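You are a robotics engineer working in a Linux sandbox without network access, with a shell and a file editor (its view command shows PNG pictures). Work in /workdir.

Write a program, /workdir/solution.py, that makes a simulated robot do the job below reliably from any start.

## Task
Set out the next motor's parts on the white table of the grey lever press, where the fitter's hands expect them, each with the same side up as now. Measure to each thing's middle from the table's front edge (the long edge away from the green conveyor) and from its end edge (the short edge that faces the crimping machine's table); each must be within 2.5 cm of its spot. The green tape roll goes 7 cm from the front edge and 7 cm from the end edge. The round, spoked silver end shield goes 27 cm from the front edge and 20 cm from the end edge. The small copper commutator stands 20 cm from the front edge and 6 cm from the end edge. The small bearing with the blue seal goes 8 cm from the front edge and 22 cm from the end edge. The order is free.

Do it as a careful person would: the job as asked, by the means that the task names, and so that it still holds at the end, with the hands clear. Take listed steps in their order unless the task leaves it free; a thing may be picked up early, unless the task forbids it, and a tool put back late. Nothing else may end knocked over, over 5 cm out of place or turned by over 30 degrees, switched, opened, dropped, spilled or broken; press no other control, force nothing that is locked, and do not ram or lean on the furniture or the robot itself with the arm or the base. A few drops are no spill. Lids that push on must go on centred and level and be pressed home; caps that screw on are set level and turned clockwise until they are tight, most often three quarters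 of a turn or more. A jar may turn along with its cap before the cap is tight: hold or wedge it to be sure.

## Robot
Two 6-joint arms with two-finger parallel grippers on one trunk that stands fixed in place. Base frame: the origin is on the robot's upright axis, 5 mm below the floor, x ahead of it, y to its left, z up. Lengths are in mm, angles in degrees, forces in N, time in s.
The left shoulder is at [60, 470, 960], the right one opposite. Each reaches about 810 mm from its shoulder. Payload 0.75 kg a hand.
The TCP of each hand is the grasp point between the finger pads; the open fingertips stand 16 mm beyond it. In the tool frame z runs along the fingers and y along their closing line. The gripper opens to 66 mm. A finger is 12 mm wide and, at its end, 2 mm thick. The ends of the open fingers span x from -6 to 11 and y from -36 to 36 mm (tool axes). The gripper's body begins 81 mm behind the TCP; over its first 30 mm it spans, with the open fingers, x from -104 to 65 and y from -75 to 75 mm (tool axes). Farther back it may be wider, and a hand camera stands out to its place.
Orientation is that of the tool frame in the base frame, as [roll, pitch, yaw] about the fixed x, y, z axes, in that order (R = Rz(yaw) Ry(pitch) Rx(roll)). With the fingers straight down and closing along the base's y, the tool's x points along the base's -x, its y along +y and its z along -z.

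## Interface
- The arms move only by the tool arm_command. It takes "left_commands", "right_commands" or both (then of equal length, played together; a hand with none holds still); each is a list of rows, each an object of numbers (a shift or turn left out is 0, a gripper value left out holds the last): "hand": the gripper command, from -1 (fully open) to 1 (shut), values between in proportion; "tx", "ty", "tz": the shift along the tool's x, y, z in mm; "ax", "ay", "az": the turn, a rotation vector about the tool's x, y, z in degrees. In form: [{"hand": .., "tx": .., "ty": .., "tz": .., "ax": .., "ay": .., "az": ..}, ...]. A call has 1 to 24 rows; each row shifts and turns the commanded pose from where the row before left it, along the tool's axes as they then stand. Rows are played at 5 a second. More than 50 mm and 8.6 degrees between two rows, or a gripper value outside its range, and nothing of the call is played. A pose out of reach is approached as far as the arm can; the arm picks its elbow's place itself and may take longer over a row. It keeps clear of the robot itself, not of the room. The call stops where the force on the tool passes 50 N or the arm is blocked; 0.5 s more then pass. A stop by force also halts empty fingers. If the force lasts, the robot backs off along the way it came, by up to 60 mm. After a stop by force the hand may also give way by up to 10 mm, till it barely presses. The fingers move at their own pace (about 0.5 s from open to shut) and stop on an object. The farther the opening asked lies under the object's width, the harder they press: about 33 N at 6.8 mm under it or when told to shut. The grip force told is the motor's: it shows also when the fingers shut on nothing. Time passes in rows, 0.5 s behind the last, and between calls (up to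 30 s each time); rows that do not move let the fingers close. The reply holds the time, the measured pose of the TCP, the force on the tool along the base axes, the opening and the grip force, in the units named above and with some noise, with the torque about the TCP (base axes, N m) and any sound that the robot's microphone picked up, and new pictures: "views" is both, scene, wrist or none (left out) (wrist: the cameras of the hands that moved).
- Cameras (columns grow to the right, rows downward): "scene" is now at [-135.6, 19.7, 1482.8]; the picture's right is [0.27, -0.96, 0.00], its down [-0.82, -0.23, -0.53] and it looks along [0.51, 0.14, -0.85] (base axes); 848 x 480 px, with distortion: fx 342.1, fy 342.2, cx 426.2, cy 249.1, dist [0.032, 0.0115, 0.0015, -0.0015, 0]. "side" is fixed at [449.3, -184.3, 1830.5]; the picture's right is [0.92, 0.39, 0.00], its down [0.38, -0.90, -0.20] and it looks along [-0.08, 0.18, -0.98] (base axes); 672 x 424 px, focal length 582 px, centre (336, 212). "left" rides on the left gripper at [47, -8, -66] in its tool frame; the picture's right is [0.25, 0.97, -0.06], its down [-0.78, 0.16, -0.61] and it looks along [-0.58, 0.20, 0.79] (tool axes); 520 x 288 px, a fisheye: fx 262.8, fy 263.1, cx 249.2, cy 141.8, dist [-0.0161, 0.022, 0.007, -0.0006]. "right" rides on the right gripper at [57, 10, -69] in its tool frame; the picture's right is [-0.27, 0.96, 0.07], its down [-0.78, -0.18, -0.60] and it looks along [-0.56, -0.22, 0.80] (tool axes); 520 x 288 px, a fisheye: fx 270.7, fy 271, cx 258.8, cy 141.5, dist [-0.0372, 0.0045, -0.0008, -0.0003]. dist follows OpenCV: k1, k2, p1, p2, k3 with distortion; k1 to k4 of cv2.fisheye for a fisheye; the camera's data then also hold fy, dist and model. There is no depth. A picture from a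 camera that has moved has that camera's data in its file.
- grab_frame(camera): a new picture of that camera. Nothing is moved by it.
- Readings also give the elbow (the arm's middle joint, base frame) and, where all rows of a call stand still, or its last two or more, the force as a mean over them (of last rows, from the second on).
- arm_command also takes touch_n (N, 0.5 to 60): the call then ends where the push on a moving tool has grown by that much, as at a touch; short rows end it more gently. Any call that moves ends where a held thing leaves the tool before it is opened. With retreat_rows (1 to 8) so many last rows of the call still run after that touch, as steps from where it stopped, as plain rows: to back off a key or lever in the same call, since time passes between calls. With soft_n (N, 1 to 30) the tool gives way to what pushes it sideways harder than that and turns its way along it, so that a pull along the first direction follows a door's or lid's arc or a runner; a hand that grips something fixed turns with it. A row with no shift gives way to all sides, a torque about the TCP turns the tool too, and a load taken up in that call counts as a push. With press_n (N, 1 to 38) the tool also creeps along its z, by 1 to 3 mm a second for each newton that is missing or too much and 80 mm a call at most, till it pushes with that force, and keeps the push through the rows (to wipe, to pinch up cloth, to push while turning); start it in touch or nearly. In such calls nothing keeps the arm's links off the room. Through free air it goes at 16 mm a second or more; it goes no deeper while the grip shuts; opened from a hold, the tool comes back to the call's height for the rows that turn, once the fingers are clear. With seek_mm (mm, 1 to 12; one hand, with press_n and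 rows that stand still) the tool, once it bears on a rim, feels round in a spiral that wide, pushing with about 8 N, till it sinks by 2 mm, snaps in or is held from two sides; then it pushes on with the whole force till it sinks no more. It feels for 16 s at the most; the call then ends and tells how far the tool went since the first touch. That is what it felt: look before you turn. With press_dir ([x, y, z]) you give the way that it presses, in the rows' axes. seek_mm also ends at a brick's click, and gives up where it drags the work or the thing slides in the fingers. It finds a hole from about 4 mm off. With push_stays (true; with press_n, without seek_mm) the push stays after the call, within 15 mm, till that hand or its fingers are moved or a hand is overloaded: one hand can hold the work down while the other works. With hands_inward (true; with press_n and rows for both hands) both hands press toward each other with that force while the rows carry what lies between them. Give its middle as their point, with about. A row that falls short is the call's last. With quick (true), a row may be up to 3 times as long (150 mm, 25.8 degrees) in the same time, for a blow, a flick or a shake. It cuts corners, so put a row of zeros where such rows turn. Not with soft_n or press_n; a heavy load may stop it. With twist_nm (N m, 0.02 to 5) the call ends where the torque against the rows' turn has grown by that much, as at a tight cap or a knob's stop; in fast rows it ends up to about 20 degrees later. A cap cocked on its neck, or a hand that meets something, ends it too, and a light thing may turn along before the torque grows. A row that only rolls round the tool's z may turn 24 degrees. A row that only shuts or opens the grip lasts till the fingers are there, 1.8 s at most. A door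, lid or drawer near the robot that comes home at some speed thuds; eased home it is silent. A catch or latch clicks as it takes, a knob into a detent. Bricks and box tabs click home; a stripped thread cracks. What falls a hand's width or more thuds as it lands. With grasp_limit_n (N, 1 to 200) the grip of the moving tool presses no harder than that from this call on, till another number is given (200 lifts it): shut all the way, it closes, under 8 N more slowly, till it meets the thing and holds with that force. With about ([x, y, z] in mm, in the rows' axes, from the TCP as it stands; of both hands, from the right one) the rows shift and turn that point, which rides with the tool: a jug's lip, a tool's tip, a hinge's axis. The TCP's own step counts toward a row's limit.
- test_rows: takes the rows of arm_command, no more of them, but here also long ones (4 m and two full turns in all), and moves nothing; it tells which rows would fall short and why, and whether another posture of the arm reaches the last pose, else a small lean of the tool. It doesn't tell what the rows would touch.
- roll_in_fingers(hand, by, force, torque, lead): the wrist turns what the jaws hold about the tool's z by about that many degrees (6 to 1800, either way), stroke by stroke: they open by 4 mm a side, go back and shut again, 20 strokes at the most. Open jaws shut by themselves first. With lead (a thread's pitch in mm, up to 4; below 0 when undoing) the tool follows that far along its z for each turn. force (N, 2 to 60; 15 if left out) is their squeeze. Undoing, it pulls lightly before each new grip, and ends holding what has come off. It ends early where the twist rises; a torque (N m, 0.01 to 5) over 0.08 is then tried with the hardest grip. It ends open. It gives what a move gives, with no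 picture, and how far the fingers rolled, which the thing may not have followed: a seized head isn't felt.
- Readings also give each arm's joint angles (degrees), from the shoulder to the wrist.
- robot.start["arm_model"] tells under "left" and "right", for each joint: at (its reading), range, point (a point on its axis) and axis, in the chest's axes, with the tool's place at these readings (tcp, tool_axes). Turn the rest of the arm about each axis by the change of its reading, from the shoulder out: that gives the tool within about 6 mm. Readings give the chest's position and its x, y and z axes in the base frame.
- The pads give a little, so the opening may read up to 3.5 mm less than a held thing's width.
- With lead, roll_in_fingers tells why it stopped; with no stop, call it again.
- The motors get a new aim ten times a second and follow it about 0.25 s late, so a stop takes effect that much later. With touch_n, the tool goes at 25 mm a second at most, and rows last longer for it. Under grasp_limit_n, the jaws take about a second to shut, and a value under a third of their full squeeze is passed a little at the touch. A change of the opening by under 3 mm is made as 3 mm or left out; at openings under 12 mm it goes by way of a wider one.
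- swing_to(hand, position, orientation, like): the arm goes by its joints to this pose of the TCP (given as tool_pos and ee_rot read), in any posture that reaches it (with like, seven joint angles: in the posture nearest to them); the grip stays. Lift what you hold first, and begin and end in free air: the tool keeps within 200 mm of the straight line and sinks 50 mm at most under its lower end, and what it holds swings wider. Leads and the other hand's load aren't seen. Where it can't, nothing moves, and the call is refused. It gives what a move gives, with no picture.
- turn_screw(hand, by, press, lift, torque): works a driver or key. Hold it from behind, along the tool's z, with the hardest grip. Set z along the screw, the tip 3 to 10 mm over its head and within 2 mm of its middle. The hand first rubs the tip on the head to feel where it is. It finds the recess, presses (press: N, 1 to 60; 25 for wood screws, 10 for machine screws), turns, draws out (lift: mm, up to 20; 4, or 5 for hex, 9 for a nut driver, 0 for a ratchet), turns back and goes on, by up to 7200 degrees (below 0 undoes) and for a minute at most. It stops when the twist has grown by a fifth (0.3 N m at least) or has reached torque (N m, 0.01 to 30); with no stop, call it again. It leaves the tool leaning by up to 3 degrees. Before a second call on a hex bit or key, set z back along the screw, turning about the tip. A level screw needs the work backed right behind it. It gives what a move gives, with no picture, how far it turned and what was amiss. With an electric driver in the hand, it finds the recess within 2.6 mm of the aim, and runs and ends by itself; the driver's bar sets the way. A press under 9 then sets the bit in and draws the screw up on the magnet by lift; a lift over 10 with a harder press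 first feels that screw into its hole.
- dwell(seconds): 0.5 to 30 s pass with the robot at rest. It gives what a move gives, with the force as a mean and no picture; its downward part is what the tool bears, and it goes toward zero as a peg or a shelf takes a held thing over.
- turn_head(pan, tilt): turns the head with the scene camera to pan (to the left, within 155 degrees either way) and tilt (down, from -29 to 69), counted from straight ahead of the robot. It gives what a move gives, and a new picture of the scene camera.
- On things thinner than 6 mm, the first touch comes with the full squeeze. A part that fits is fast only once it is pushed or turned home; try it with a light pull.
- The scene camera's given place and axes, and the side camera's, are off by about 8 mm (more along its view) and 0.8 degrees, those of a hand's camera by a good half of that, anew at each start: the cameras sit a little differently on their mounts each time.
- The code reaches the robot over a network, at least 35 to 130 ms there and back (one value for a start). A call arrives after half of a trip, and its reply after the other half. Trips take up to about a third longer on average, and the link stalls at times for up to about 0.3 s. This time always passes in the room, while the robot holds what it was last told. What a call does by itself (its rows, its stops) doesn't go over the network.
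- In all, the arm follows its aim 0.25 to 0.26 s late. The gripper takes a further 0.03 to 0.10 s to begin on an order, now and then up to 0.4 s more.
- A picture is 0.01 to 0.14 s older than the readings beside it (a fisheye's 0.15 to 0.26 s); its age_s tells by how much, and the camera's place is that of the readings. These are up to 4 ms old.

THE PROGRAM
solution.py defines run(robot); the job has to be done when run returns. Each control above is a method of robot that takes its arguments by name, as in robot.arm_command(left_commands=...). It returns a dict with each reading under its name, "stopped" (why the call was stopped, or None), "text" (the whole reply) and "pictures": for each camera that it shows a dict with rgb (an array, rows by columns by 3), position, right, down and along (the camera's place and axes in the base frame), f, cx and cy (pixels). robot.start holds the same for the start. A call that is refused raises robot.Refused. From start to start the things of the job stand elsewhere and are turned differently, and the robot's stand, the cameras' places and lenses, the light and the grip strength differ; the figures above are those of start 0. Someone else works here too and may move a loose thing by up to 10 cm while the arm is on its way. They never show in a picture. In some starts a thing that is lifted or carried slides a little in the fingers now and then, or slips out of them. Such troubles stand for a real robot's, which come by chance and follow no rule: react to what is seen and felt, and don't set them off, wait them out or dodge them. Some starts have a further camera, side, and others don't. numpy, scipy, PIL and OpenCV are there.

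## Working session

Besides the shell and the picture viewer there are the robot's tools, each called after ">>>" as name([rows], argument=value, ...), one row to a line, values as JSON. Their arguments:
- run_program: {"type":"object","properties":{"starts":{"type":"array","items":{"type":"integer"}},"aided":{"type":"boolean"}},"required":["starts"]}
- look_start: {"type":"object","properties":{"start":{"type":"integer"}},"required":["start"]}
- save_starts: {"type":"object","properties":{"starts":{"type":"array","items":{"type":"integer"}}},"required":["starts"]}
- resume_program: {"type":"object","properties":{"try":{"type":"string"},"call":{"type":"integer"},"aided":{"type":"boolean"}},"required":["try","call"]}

Start 0 reads:
time: 0.0
left_tool_pos: [318.1, 724.7, 1001.7]
left_ee_rot: [-178.6, -1.4, -180.0]
left_wrist_force: [0.2, 0.2, 0.1]
left_ft_torque: [-0.03, 0.0, -0.02]
left_width: 65.9
left_grasp_force: 0.1
left_joint angles: [-44.6, 2.9, 0.0, 97.7, 0.0, 81.4, -44.7]
left_elbow: [113.0, 523.0, 1256.9]
right_tool_pos: [329.7, -127.6, 991.1]
right_ee_rot: [-179.3, -0.6, -179.9]
right_wrist_force: [0.2, 0.2, -0.4]
right_ft_torque: [0.01, -0.03, -0.02]
right_width: 65.9
right_grasp_force: 0.1
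right_joint angles: [51.8, 16.3, 0.0, 81.4, 0.0, 83.2, 51.6]
right_elbow: [148.0, -359.0, 1231.2]
chest position: [-0.1, 0.1, 960.0]
chest axes: [[1.0, 0.0, 0.0], [0.0, 1.0, 0.0], [0.0, 0.0, 1.0]]
head pan, tilt: [15.4, 58.2]
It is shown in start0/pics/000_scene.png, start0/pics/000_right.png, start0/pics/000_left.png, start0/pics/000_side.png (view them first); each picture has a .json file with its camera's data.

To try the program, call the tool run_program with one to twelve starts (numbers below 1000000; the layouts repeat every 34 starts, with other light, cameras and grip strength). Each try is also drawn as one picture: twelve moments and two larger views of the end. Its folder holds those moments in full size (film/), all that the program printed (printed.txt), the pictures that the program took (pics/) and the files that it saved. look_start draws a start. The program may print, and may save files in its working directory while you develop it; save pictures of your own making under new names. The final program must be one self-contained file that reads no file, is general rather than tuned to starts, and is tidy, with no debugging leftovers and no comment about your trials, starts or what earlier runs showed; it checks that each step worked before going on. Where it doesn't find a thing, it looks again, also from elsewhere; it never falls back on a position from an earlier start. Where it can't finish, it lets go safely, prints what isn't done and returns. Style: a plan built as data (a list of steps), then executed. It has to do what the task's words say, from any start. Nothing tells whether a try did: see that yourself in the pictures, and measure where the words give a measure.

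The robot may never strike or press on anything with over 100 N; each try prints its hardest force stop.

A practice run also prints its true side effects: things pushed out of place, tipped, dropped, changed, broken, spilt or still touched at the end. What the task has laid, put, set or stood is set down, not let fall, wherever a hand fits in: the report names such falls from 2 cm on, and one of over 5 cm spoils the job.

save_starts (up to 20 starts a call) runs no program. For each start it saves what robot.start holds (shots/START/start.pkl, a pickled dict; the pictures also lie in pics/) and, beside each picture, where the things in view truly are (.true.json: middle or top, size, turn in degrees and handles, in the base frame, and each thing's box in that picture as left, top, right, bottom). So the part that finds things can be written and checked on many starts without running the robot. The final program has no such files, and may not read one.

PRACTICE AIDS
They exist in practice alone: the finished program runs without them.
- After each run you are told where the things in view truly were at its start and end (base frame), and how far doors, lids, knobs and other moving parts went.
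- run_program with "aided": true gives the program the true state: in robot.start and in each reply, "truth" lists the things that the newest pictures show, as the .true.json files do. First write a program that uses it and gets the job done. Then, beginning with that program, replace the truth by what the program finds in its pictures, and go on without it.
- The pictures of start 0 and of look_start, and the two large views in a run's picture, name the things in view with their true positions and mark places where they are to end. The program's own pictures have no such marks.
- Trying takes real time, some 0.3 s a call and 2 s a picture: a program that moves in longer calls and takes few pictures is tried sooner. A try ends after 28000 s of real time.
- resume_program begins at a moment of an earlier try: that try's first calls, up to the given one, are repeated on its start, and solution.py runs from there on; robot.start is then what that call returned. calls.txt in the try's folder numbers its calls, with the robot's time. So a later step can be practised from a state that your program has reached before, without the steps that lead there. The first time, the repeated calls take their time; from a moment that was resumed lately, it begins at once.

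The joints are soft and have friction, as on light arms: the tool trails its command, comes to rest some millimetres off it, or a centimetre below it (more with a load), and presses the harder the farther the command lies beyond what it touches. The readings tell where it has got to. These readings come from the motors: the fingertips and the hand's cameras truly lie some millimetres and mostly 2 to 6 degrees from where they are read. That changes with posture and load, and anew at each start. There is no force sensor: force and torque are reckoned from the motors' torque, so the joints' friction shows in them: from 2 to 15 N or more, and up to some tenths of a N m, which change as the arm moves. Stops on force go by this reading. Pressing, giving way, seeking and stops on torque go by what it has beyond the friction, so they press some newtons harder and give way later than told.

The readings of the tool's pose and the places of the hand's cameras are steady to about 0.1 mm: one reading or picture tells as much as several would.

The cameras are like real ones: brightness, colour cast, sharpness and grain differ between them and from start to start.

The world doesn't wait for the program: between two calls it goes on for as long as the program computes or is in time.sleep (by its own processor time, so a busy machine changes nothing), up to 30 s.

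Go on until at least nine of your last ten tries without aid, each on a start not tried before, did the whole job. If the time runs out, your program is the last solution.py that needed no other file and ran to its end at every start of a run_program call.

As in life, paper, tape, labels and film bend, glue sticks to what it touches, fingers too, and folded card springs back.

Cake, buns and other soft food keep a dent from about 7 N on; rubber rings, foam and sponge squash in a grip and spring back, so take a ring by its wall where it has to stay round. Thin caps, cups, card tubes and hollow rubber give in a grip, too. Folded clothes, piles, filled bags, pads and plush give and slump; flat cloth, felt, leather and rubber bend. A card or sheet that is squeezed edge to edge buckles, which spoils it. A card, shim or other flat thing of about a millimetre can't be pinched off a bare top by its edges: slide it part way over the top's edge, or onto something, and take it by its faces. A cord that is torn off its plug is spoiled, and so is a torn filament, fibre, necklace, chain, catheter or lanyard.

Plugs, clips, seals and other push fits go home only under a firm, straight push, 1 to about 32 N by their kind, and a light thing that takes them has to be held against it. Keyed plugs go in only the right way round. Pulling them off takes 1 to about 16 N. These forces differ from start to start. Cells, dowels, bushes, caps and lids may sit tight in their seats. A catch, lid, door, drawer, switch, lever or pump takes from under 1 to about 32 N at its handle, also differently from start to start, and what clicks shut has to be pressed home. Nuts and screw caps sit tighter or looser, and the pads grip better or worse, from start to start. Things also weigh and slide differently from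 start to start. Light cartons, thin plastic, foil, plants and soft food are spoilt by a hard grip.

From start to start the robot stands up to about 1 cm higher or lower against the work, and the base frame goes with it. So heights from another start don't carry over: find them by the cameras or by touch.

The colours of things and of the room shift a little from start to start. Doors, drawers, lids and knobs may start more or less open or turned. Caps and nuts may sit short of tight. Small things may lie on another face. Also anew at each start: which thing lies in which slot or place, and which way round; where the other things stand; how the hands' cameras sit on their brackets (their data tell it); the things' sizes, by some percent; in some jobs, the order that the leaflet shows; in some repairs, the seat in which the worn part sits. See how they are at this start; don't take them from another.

```bash
cd /workdir && ls -laR . | head -50 && cat start0/pics/*.json; nproc; python3 -c "import cv2, scipy, numpy; print(cv2.__version__, scipy.__version__, numpy.__version__)"; python3 --version
```

```text
.:
total 16
drwxr-xr-x  4 agent agent 4096 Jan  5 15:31 .
drwxr-xr-x 22 root  root  4096 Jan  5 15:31 ..
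drwxr-xr-x  2 agent agent 4096 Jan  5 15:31 pics
drwxr-xr-x  3 agent agent 4096 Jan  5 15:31 start0

./pics:
total 8
drwxr-xr-x 2 agent agent 4096 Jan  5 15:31 .
drwxr-xr-x 4 agent agent 4096 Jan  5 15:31 ..

./start0:
total 12
drwxr-xr-x 3 agent agent 4096 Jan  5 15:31 .
drwxr-xr-x 4 agent agent 4096 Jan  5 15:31 ..
drwxr-xr-x 2 agent agent 4096 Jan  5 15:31 pics

./start0/pics:
total 1432
drwxr-xr-x 2 agent agent   4096 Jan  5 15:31 .
drwxr-xr-x 3 agent agent   4096 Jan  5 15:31 ..
-rw-r--r-- 1 agent agent    269 Jan  1  1970 000_left.json
-rw-r--r-- 1 agent agent 216198 Jan  1  1970 000_left.png
-rw-r--r-- 1 agent agent    276 Jan  1  1970 000_right.json
-rw-r--r-- 1 agent agent 228060 Jan  1  1970 000_right.png
-rw-r--r-- 1 agent agent    272 Jan  1  1970 000_scene.json
-rw-r--r-- 1 agent agent 634337 Jan  1  1970 000_scene.png
-rw-r--r-- 1 agent agent    196 Jan  1  1970 000_side.json
-rw-r--r-- 1 agent agent 360398 Jan  1  1970 000_side.png
{"position": [272.6, 718.5, 1067.8], "right": [-0.2488, 0.9678, 0.04], "down": [0.7908, 0.1792, 0.5852], "along": [0.5592, 0.1772, -0.8099], "f": 262.8, "cx": 249.2, "cy": 141.8, "fy": 263.1, "dist": [-0.0161, 0.022, 0.007, -0.0006], "model": "fisheye", "age_s": 0.171}{"position": [272.6, -115.4, 1059.8], "right": [0.2688, 0.9596, -0.0819], "down": [0.7902, -0.1711, 0.5885], "along": [0.5508, -0.223, -0.8044], "f": 270.7, "cx": 258.8, "cy": 141.5, "fy": 271.0, "dist": [-0.0372, 0.0045, -0.0008, -0.0003], "model": "fisheye", "age_s": 0.179}{"position": [-135.6, 19.7, 1482.8], "right": [0.2662, -0.9639, 0.0], "down": [-0.8195, -0.2264, -0.5265], "along": [0.5075, 0.1402, -0.8502], "f": 342.1, "cx": 426.2, "cy": 249.1, "fy": 342.2, "dist": [0.032, 0.0115, 0.0015, -0.0015, 0], "model": "radial", "age_s": 0.03}{"position": [449.3, -184.3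, 1830.5], "right": [0.9222, 0.3868, 0.0], "down": [0.3794, -0.9044, -0.1953], "along": [-0.0755, 0.1801, -0.9807], "f": 582.5, "cx": 336.0, "cy": 212.0, "age_s": 0.049}2
4.12.0 1.16.1 2.3.5
Python 3.13.15
```

View /workdir/start0/pics/000_scene.png

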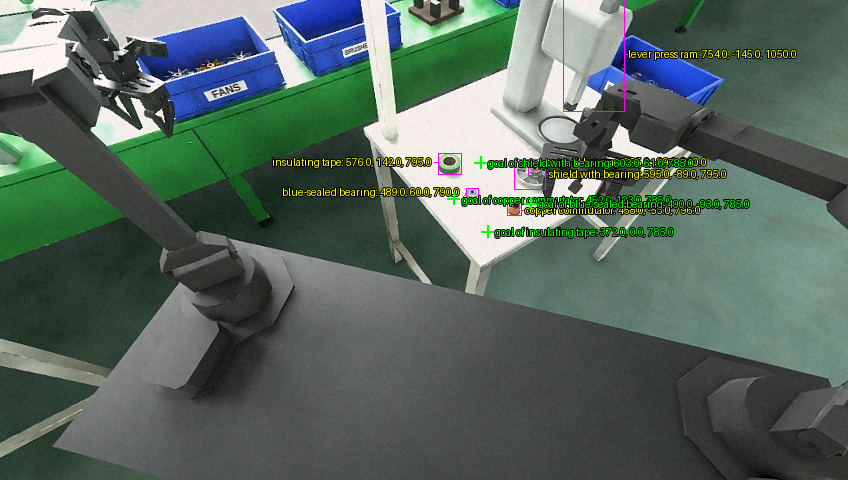

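View /workdir/start0/pics/000_side.png

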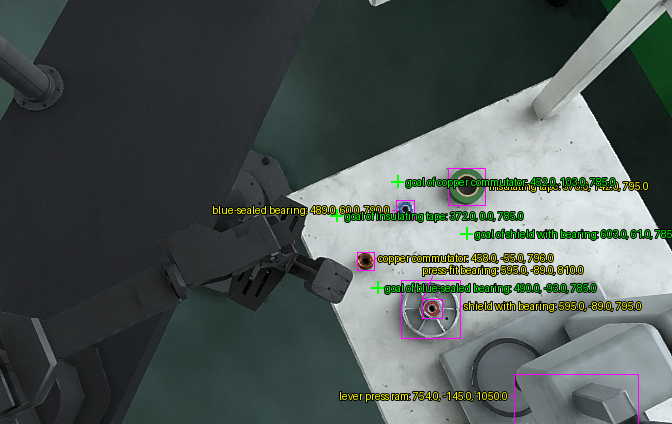

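View /workdir/start0/pics/000_left.png

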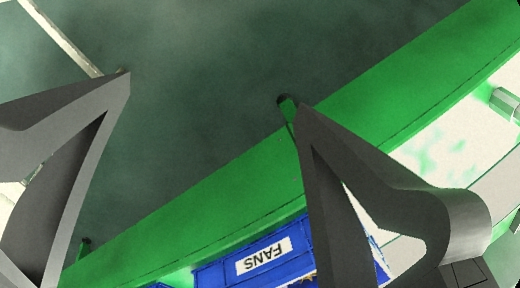

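View /workdir/start0/pics/000_right.png

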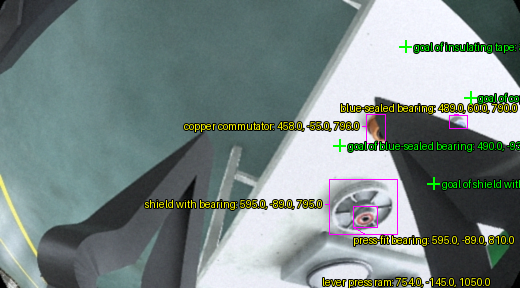

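>>> save_starts(starts=[0,1,2,3,4,5,6,7,8,9,10,11,12,13,14,15,16,17,18,19])

```text
shots/0: start.pkl, pics/000_scene.true.json, pics/000_right.true.json, pics/000_left.true.json, pics/000_side.true.json
shots/1: start.pkl, pics/000_scene.true.json, pics/000_right.true.json, pics/000_left.true.json, pics/000_side.true.json
shots/2: start.pkl, pics/000_scene.true.json, pics/000_right.true.json, pics/000_left.true.json, pics/000_side.true.json
shots/3: start.pkl, pics/000_scene.true.json, pics/000_right.true.json, pics/000_left.true.json, pics/000_side.true.json
shots/4: start.pkl, pics/000_scene.true.json, pics/000_right.true.json, pics/000_left.true.json, pics/000_side.true.json
shots/5: start.pkl, pics/000_scene.true.json, pics/000_right.true.json, pics/000_left.true.json, pics/000_side.true.json
shots/6: start.pkl, pics/000_scene.true.json, pics/000_right.true.json, pics/000_left.true.json, pics/000_side.true.json
shots/7: start.pkl, pics/000_scene.true.json, pics/000_right.true.json, pics/000_left.true.json, pics/000_side.true.json
shots/8: start.pkl, pics/000_scene.true.json, pics/000_right.true.json, pics/000_left.true.json, pics/000_side.true.json
shots/9: start.pkl, pics/000_scene.true.json, pics/000_right.true.json, pics/000_left.true.json, pics/000_side.true.json
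shots/10: start.pkl, pics/000_scene.true.json, pics/000_right.true.json, pics/000_left.true.json, pics/000_side.true.json
shots/11: start.pkl, pics/000_scene.true.json, pics/000_right.true.json, pics/000_left.true.json, pics/000_side.true.json
shots/12: start.pkl, pics/000_scene.true.json, pics/000_right.true.json, pics/000_left.true.json, pics/000_side.true.json
shots/13: start.pkl, pics/000_scene.true.json, pics/000_right.true.json, pics/000_left.true.json, pics/000_side.true.json
shots/14: start.pkl, pics/000_scene.true.json, pics/000_right.true.json, pics/000_left.true.json, pics/000_side.true.json
shots/15: start.pkl, pics/000_scene.true.json, pics/000_right.true.json, pics/000_left.true.json, pics/000_side.true.json
shots/16: start.pkl, pics/000_scene.true.json, pics/000_right.true.json, pics/000_left.true.json, pics/000_side.true.json
shots/17: start.pkl, pics/000_scene.true.json, pics/000_right.true.json, pics/000_left.true.json, pics/000_side.true.json
shots/18: start.pkl, pics/000_scene.true.json, pics/000_right.true.json, pics/000_left.true.json, pics/000_side.true.json
shots/19: start.pkl, pics/000_scene.true.json, pics/000_right.true.json, pics/000_left.true.json, pics/000_side.true.json
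```

```bash
cd /workdir && ls shots/0 shots/0/pics && cat shots/0/pics/*.true.json; python3 -c "
import pickle
d=pickle.load(open('shots/0/start.pkl','rb'))
for k,v in d.items():
    if k=='pictures':
        for c,p in v.items(): print(c,{a:(b if a!='rgb' else (b.shape,b.dtype)) for a,b in p.items()})
    else: print(k,repr(v))
"
```

```text
shots/0:
pics
start.pkl

shots/0/pics:
000_left.json
000_left.png
000_left.true.json
000_right.json
000_right.png
000_right.true.json
000_scene.json
000_scene.png
000_scene.true.json
000_side.json
000_side.png
000_side.true.json
{"time_s": 0.0, "things": [{"name": "insulating tape", "centre": [576.0, 142.0, 795.0], "size": [64.0, 64.0, 20.0], "yaw": 104.0, "tilt": 0, "foot_top_z": [785.0, 805.0]}, {"name": "lever press table", "top": [541.0, 22.0, 785.0], "size": [280.0, 300.0], "yaw": -42.0}, {"name": "shield with bearing", "centre": [595.0, -89.0, 795.0], "size": [101.0, 101.0, 20.0], "yaw": -37.0, "tilt": 0, "foot_top_z": [785.0, 805.0]}, {"name": "copper commutator", "centre": [458.0, -55.0, 796.0], "size": [30.0, 30.0, 22.0], "yaw": -132.0, "tilt": 0, "foot_top_z": [785.0, 807.0]}, {"name": "blue-sealed bearing", "centre": [489.0, 60.0, 790.0], "size": [32.0, 32.0, 10.0], "yaw": 135.0, "tilt": 0, "foot_top_z": [785.0, 795.0]}, {"name": "press-fit bearing", "centre": [595.0, -89.0, 810.0], "moves": "slides", "axis": [0.0, 0.0, -1.0], "now": 0.0, "shut_open": [0.0, 9.0]}, {"name": "lever press ram", "centre": [754.0, -145.0, 1050.0], "moves": "slides", "axis": [0.0, 0.0, -1.0], "now": -0.0, "shut_open": [0.0, 60.0]}]}{"time_s": 0.0, "things": [{"name": "insulating tape", "centre": [576.0, 142.0, 795.0], "size": [64.0, 64.0, 20.0], "yaw": 104.0, "tilt": 0, "foot_top_z": [785.0, 805.0]}, {"name": "lever press table", "top": [541.0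, 22.0, 785.0], "size": [280.0, 300.0], "yaw": -42.0}, {"name": "shield with bearing", "centre": [595.0, -89.0, 795.0], "size": [101.0, 101.0, 20.0], "yaw": -37.0, "tilt": 0, "foot_top_z": [785.0, 805.0], "box": [329, 179, 397, 234]}, {"name": "copper commutator", "centre": [458.0, -55.0, 796.0], "size": [30.0, 30.0, 22.0], "yaw": -132.0, "tilt": 0, "foot_top_z": [785.0, 807.0], "box": [366, 114, 385, 143]}, {"name": "blue-sealed bearing", "centre": [489.0, 60.0, 790.0], "size": [32.0, 32.0, 10.0], "yaw": 135.0, "tilt": 0, "foot_top_z": [785.0, 795.0], "box": [449, 115, 467, 128]}, {"name": "press-fit bearing", "centre": [595.0, -89.0, 810.0], "moves": "slides", "axis": [0.0, 0.0, -1.0], "now": 0.0, "shut_open": [0.0, 9.0], "box": [353, 206, 377, 227]}, {"name": "lever press ram", "centre": [754.0, -145.0, 1050.0], "moves": "slides", "axis": [0.0, 0.0, -1.0], "now": -0.0, "shut_open": [0.0, 60.0], "box": [322, 304, 370, 369]}]}{"time_s": 0.0, "things": [{"name": "insulating tape", "centre": [576.0, 142.0, 795.0], "size": [64.0, 64.0, 20.0], "yaw": 104.0, "tilt": 0, "foot_top_z": [785.0, 805.0], "box": [438, 153, 461, 174]}, {"name": "lever press table", "top": [541.0, 22.0, 785.0], "size": [280.0, 300.0], "yaw": -42.0}, {"name": "shield with bearing", "centre": [595.0, -89.0, 795.0], "size": [101.0, 101.0, 20.0], "yaw": -37.0, "tilt": 0, "foot_top_z": [785.0, 805.0], "box": [514, 159, 545, 189]}, {"name": "copper commutator", "centre": [458.0, -55.0, 796.0], "size": [30.0, 30.0, 22.0], "yaw": -132.0, "tilt": 0, "foot_top_z": [785.0, 807.0], "box": [507, 202, 521, 215]}, {"name": "blue-sealed bearing", "centre": [489.0, 60.0, 790.0], "size": [32.0, 32.0, 10.0], "yaw": 135.0, "tilt": 0, "foot_top_z": [785.0, 795.0], "box": [466, 188, 478, 198]}, {"name": "press-fit bearing",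 "centre": [595.0, -89.0, 810.0], "moves": "slides", "axis": [0.0, 0.0, -1.0], "now": 0.0, "shut_open": [0.0, 9.0], "box": [528, 164, 541, 175]}, {"name": "lever press ram", "centre": [754.0, -145.0, 1050.0], "moves": "slides", "axis": [0.0, 0.0, -1.0], "now": -0.0, "shut_open": [0.0, 60.0], "box": [563, -4, 624, 111]}]}{"time_s": 0.0, "things": [{"name": "insulating tape", "centre": [576.0, 142.0, 795.0], "size": [64.0, 64.0, 20.0], "yaw": 104.0, "tilt": 0, "foot_top_z": [785.0, 805.0], "box": [448, 168, 485, 205]}, {"name": "lever press table", "top": [541.0, 22.0, 785.0], "size": [280.0, 300.0], "yaw": -42.0}, {"name": "shield with bearing", "centre": [595.0, -89.0, 795.0], "size": [101.0, 101.0, 20.0], "yaw": -37.0, "tilt": 0, "foot_top_z": [785.0, 805.0], "box": [401, 280, 460, 338]}, {"name": "copper commutator", "centre": [458.0, -55.0, 796.0], "size": [30.0, 30.0, 22.0], "yaw": -132.0, "tilt": 0, "foot_top_z": [785.0, 807.0], "box": [357, 252, 374, 270]}, {"name": "blue-sealed bearing", "centre": [489.0, 60.0, 790.0], "size": [32.0, 32.0, 10.0], "yaw": 135.0, "tilt": 0, "foot_top_z": [785.0, 795.0], "box": [396, 200, 414, 219]}, {"name": "press-fit bearing", "centre": [595.0, -89.0, 810.0], "moves": "slides", "axis": [0.0, 0.0, -1.0], "now": 0.0, "shut_open": [0.0, 9.0], "box": [422, 299, 442, 318]}, {"name": "lever press ram", "centre": [754.0, -145.0, 1050.0], "moves": "slides", "axis": [0.0, 0.0, -1.0], "now": -0.0, "shut_open": [0.0, 60.0], "box": [514, 374, 638, 424]}]}stopped None
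text 'time: 0.0\nleft_tool_pos: [318.1, 724.7, 1001.7]\nleft_ee_rot: [-178.6, -1.4, -180.0]\nleft_wrist_force: [0.2, 0.2, 0.1]\nleft_ft_torque: [-0.03, 0.0, -0.02]\nleft_width: 65.9\nleft_grasp_force: 0.1\nleft_joint angles: [-44.6, 2.9, 0.0, 97.7, 0.0, 81.4, -44.7]\nleft_elbow: [113.0, 523.0, 1256.9]\nright_tool_pos: [329.7, -127.6, 991.1]\nright_ee_rot: [-179.3, -0.6, -179.9]\nright_wrist_force: [0.2, 0.2, -0.4]\nright_ft_torque: [0.01, -0.03, -0.02]\nright_width: 65.9\nright_grasp_force: 0.1\nright_joint angles: [51.8, 16.3, 0.0, 81.4, 0.0, 83.2, 51.6]\nright_elbow: [148.0, -359.0, 1231.2]\nchest position: [-0.1, 0.1, 960.0]\nchest axes: [[1.0, 0.0, 0.0], [0.0, 1.0, 0.0], [0.0, 0.0, 1.0]]\nhead pan, tilt: [15.4, 58.2]'
time 0.0
left_tool_pos [318.1, 724.7, 1001.7]
left_ee_rot [-178.6, -1.4, -180.0]
left_wrist_force [0.2, 0.2, 0.1]
left_ft_torque [-0.03, 0.0, -0.02]
left_width 65.9
left_grasp_force 0.1
left_joint angles [-44.6, 2.9, 0.0, 97.7, 0.0, 81.4, -44.7]
left_elbow [113.0, 523.0, 1256.9]
right_tool_pos [329.7, -127.6, 991.1]
right_ee_rot [-179.3, -0.6, -179.9]
right_wrist_force [0.2, 0.2, -0.4]
right_ft_torque [0.01, -0.03, -0.02]
right_width 65.9
right_grasp_force 0.1
right_joint angles [51.8, 16.3, 0.0, 81.4, 0.0, 83.2, 51.6]
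right_elbow [148.0, -359.0, 1231.2]
chest position [-0.1, 0.1, 960.0]
chest axes [[1.0, 0.0, 0.0], [0.0, 1.0, 0.0], [0.0, 0.0, 1.0]]
head pan, tilt [15.4, 58.2]
scene {'position': array([-135.6,   19.7, 1482.8]), 'right': array([ 0.2662, -0.9639,  0.    ]), 'down': array([-0.8195, -0.2264, -0.5265]), 'along': array([ 0.5075,  0.1402, -0.8502]), 'f': 342.1, 'cx': 426.2, 'cy': 249.1, 'fy': 342.2, 'dist': array([ 0.032 ,  0.0115,  0.0015, -0.0015,  0.    ]), 'model': 'radial', 'age_s': 0.03, 'rgb': ((480, 848, 3), dtype('uint8'))}
right {'position': array([ 272.6, -115.4, 1059.8]), 'right': array([ 0.2688,  0.9596, -0.0819]), 'down': array([ 0.7902, -0.1711,  0.5885]), 'along': array([ 0.5508, -0.223 , -0.8044]), 'f': 270.7, 'cx': 258.8, 'cy': 141.5, 'fy': 271.0, 'dist': array([-0.0372,  0.0045, -0.0008, -0.0003]), 'model': 'fisheye', 'age_s': 0.179, 'rgb': ((288, 520, 3), dtype('uint8'))}
left {'position': array([ 272.6,  718.5, 1067.8]), 'right': array([-0.2488,  0.9678,  0.04  ]), 'down': array([0.7908, 0.1792, 0.5852]), 'along': array([ 0.5592,  0.1772, -0.8099]), 'f': 262.8, 'cx': 249.2, 'cy': 141.8, 'fy': 263.1, 'dist': array([-0.0161,  0.022 ,  0.007 , -0.0006]), 'model': 'fisheye', 'age_s': 0.171, 'rgb': ((288, 520, 3), dtype('uint8'))}
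side {'position': array([ 449.3, -184.3, 1830.5]), 'right': array([0.9222, 0.3868, 0.    ]), 'down': array([ 0.3794, -0.9044, -0.1953]), 'along': array([-0.0755,  0.1801, -0.9807]), 'f': 582.5, 'cx': 336.0, 'cy': 212.0, 'age_s': 0.049, 'rgb': ((424, 672, 3), dtype('uint8'))}
arm_model {'left': {'at': [-44.63, 2.92, 0.0, 97.7, 0.0, 81.39, -44.69], 'range': [[-175.0, 175.0], [-104.0, 70.0], [0.0, 0.0], [2.0, 178.0], [-175.0, 175.0], [-105.0, 126.0], [-175.0, 175.0]], 'point': [[60.0, 470.0, -48.0], [60.0, 470.0, 0.0], [60.0, 470.0, 0.0], [113.2, 522.5, 296.6], [253.1, 660.6, 259.7], [323.0, 729.7, 241.3], [320.4, 727.1, 136.6]], 'axis': [[0.0, 0.0, -1.0], [-0.7025, 0.7117, 0.0], [0.0, 0.0, 0.0], [-0.7025, 0.7117, 0.0], [-0.6995, -0.6905, 0.1843], [-0.7025, 0.7117, 0.0], [0.025, 0.0247, 0.9994]], 'slides': [False, False, False, False, False, False, False], 'tcp': [318.1, 724.7, 41.7], 'tool_axes': [[-0.9997, 0.0006, 0.0242], [0.0, 0.9997, -0.0247], [-0.0242, -0.0247, -0.9994]]}, 'right': {'at': [51.78, 16.34, 0.0, 81.37, 0.05, 83.19, 51.64], 'range': [[-175.0, 175.0], [-104.0, 70.0], [0.0, 0.0], [2.0, 178.0], [-175.0, 175.0], [-105.0, 126.0], [-175.0, 175.0]], 'point': [[60.0, -470.0, -48.1], [60.0, -470.0, 0.0], [60.0, -470.0, 0.0], [147.6, -358.8, 271.1], [270.2, -203.1, 244.3], [331.5, -125.2, 230.9], [330.4, -126.5, 126.1]], 'axis': [[0.0, 0.0, 1.0], [-0.7856, 0.6187, 0.0], [0.0, 0.0, 0.0], [-0.7856, 0.6187, 0.0], [0.6131, 0.7785, -0.1342], [-0.7856, 0.6188, 0.0008], [-0.0104, -0.0119, -0.9999]], 'slides': [False, False, False, False, False, False, False], 'tcp': [329.5, -127.6, 31.1], 'tool_axes': [[-1.0, -0.0015, 0.0097], [-0.0016, 0.9999, -0.0119], [-0.0096, -0.0119, -0.9999]]}}
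```

```bash
cd /workdir && mkdir -p dev && cat > dev/mont.py <<'E'
import sys,cv2,numpy as np
def mont(ims,cols,scale=1.0,labels=None):
    ims=[cv2.resize(i,None,fx=scale,fy=scale,interpolation=cv2.INTER_AREA if scale<1 else cv2.INTER_CUBIC) for i in ims]
    h=max(i.shape[0] for i in ims);w=max(i.shape[1] for i in ims)
    rows=(len(ims)+cols-1)//cols
    o=np.zeros((rows*h,cols*w,3),np.uint8)
    for k,i in enumerate(ims):
        r,c=divmod(k,cols); o[r*h:r*h+i.shape[0],c*w:c*w+i.shape[1]]=i
        if labels: cv2.putText(o,str(labels[k]),(c*w+4,r*h+16),0,0.55,(0,255,255),2)
    return o
if __name__=='__main__':
    out,cols,scale=sys.argv[1],int(sys.argv[2]),float(sys.argv[3])
    fs=sys.argv[4:]
    cv2.imwrite(out,mont([cv2.imread(f) for f in fs],cols,scale,[f.replace('/pics','').replace('.png','')[-22:] for f in fs]))
E
python3 dev/mont.py dev/m1.png 3 0.75 $(for i in 1 2 3 4 5 6 7 8 9; do echo shots/$i/pics/000_scene.png; done)
python3 dev/mont.py dev/m2.png 4 0.7 $(for i in $(seq 0 19); do echo shots/$i/pics/000_side.png; done)
```

```text
(no output)
```

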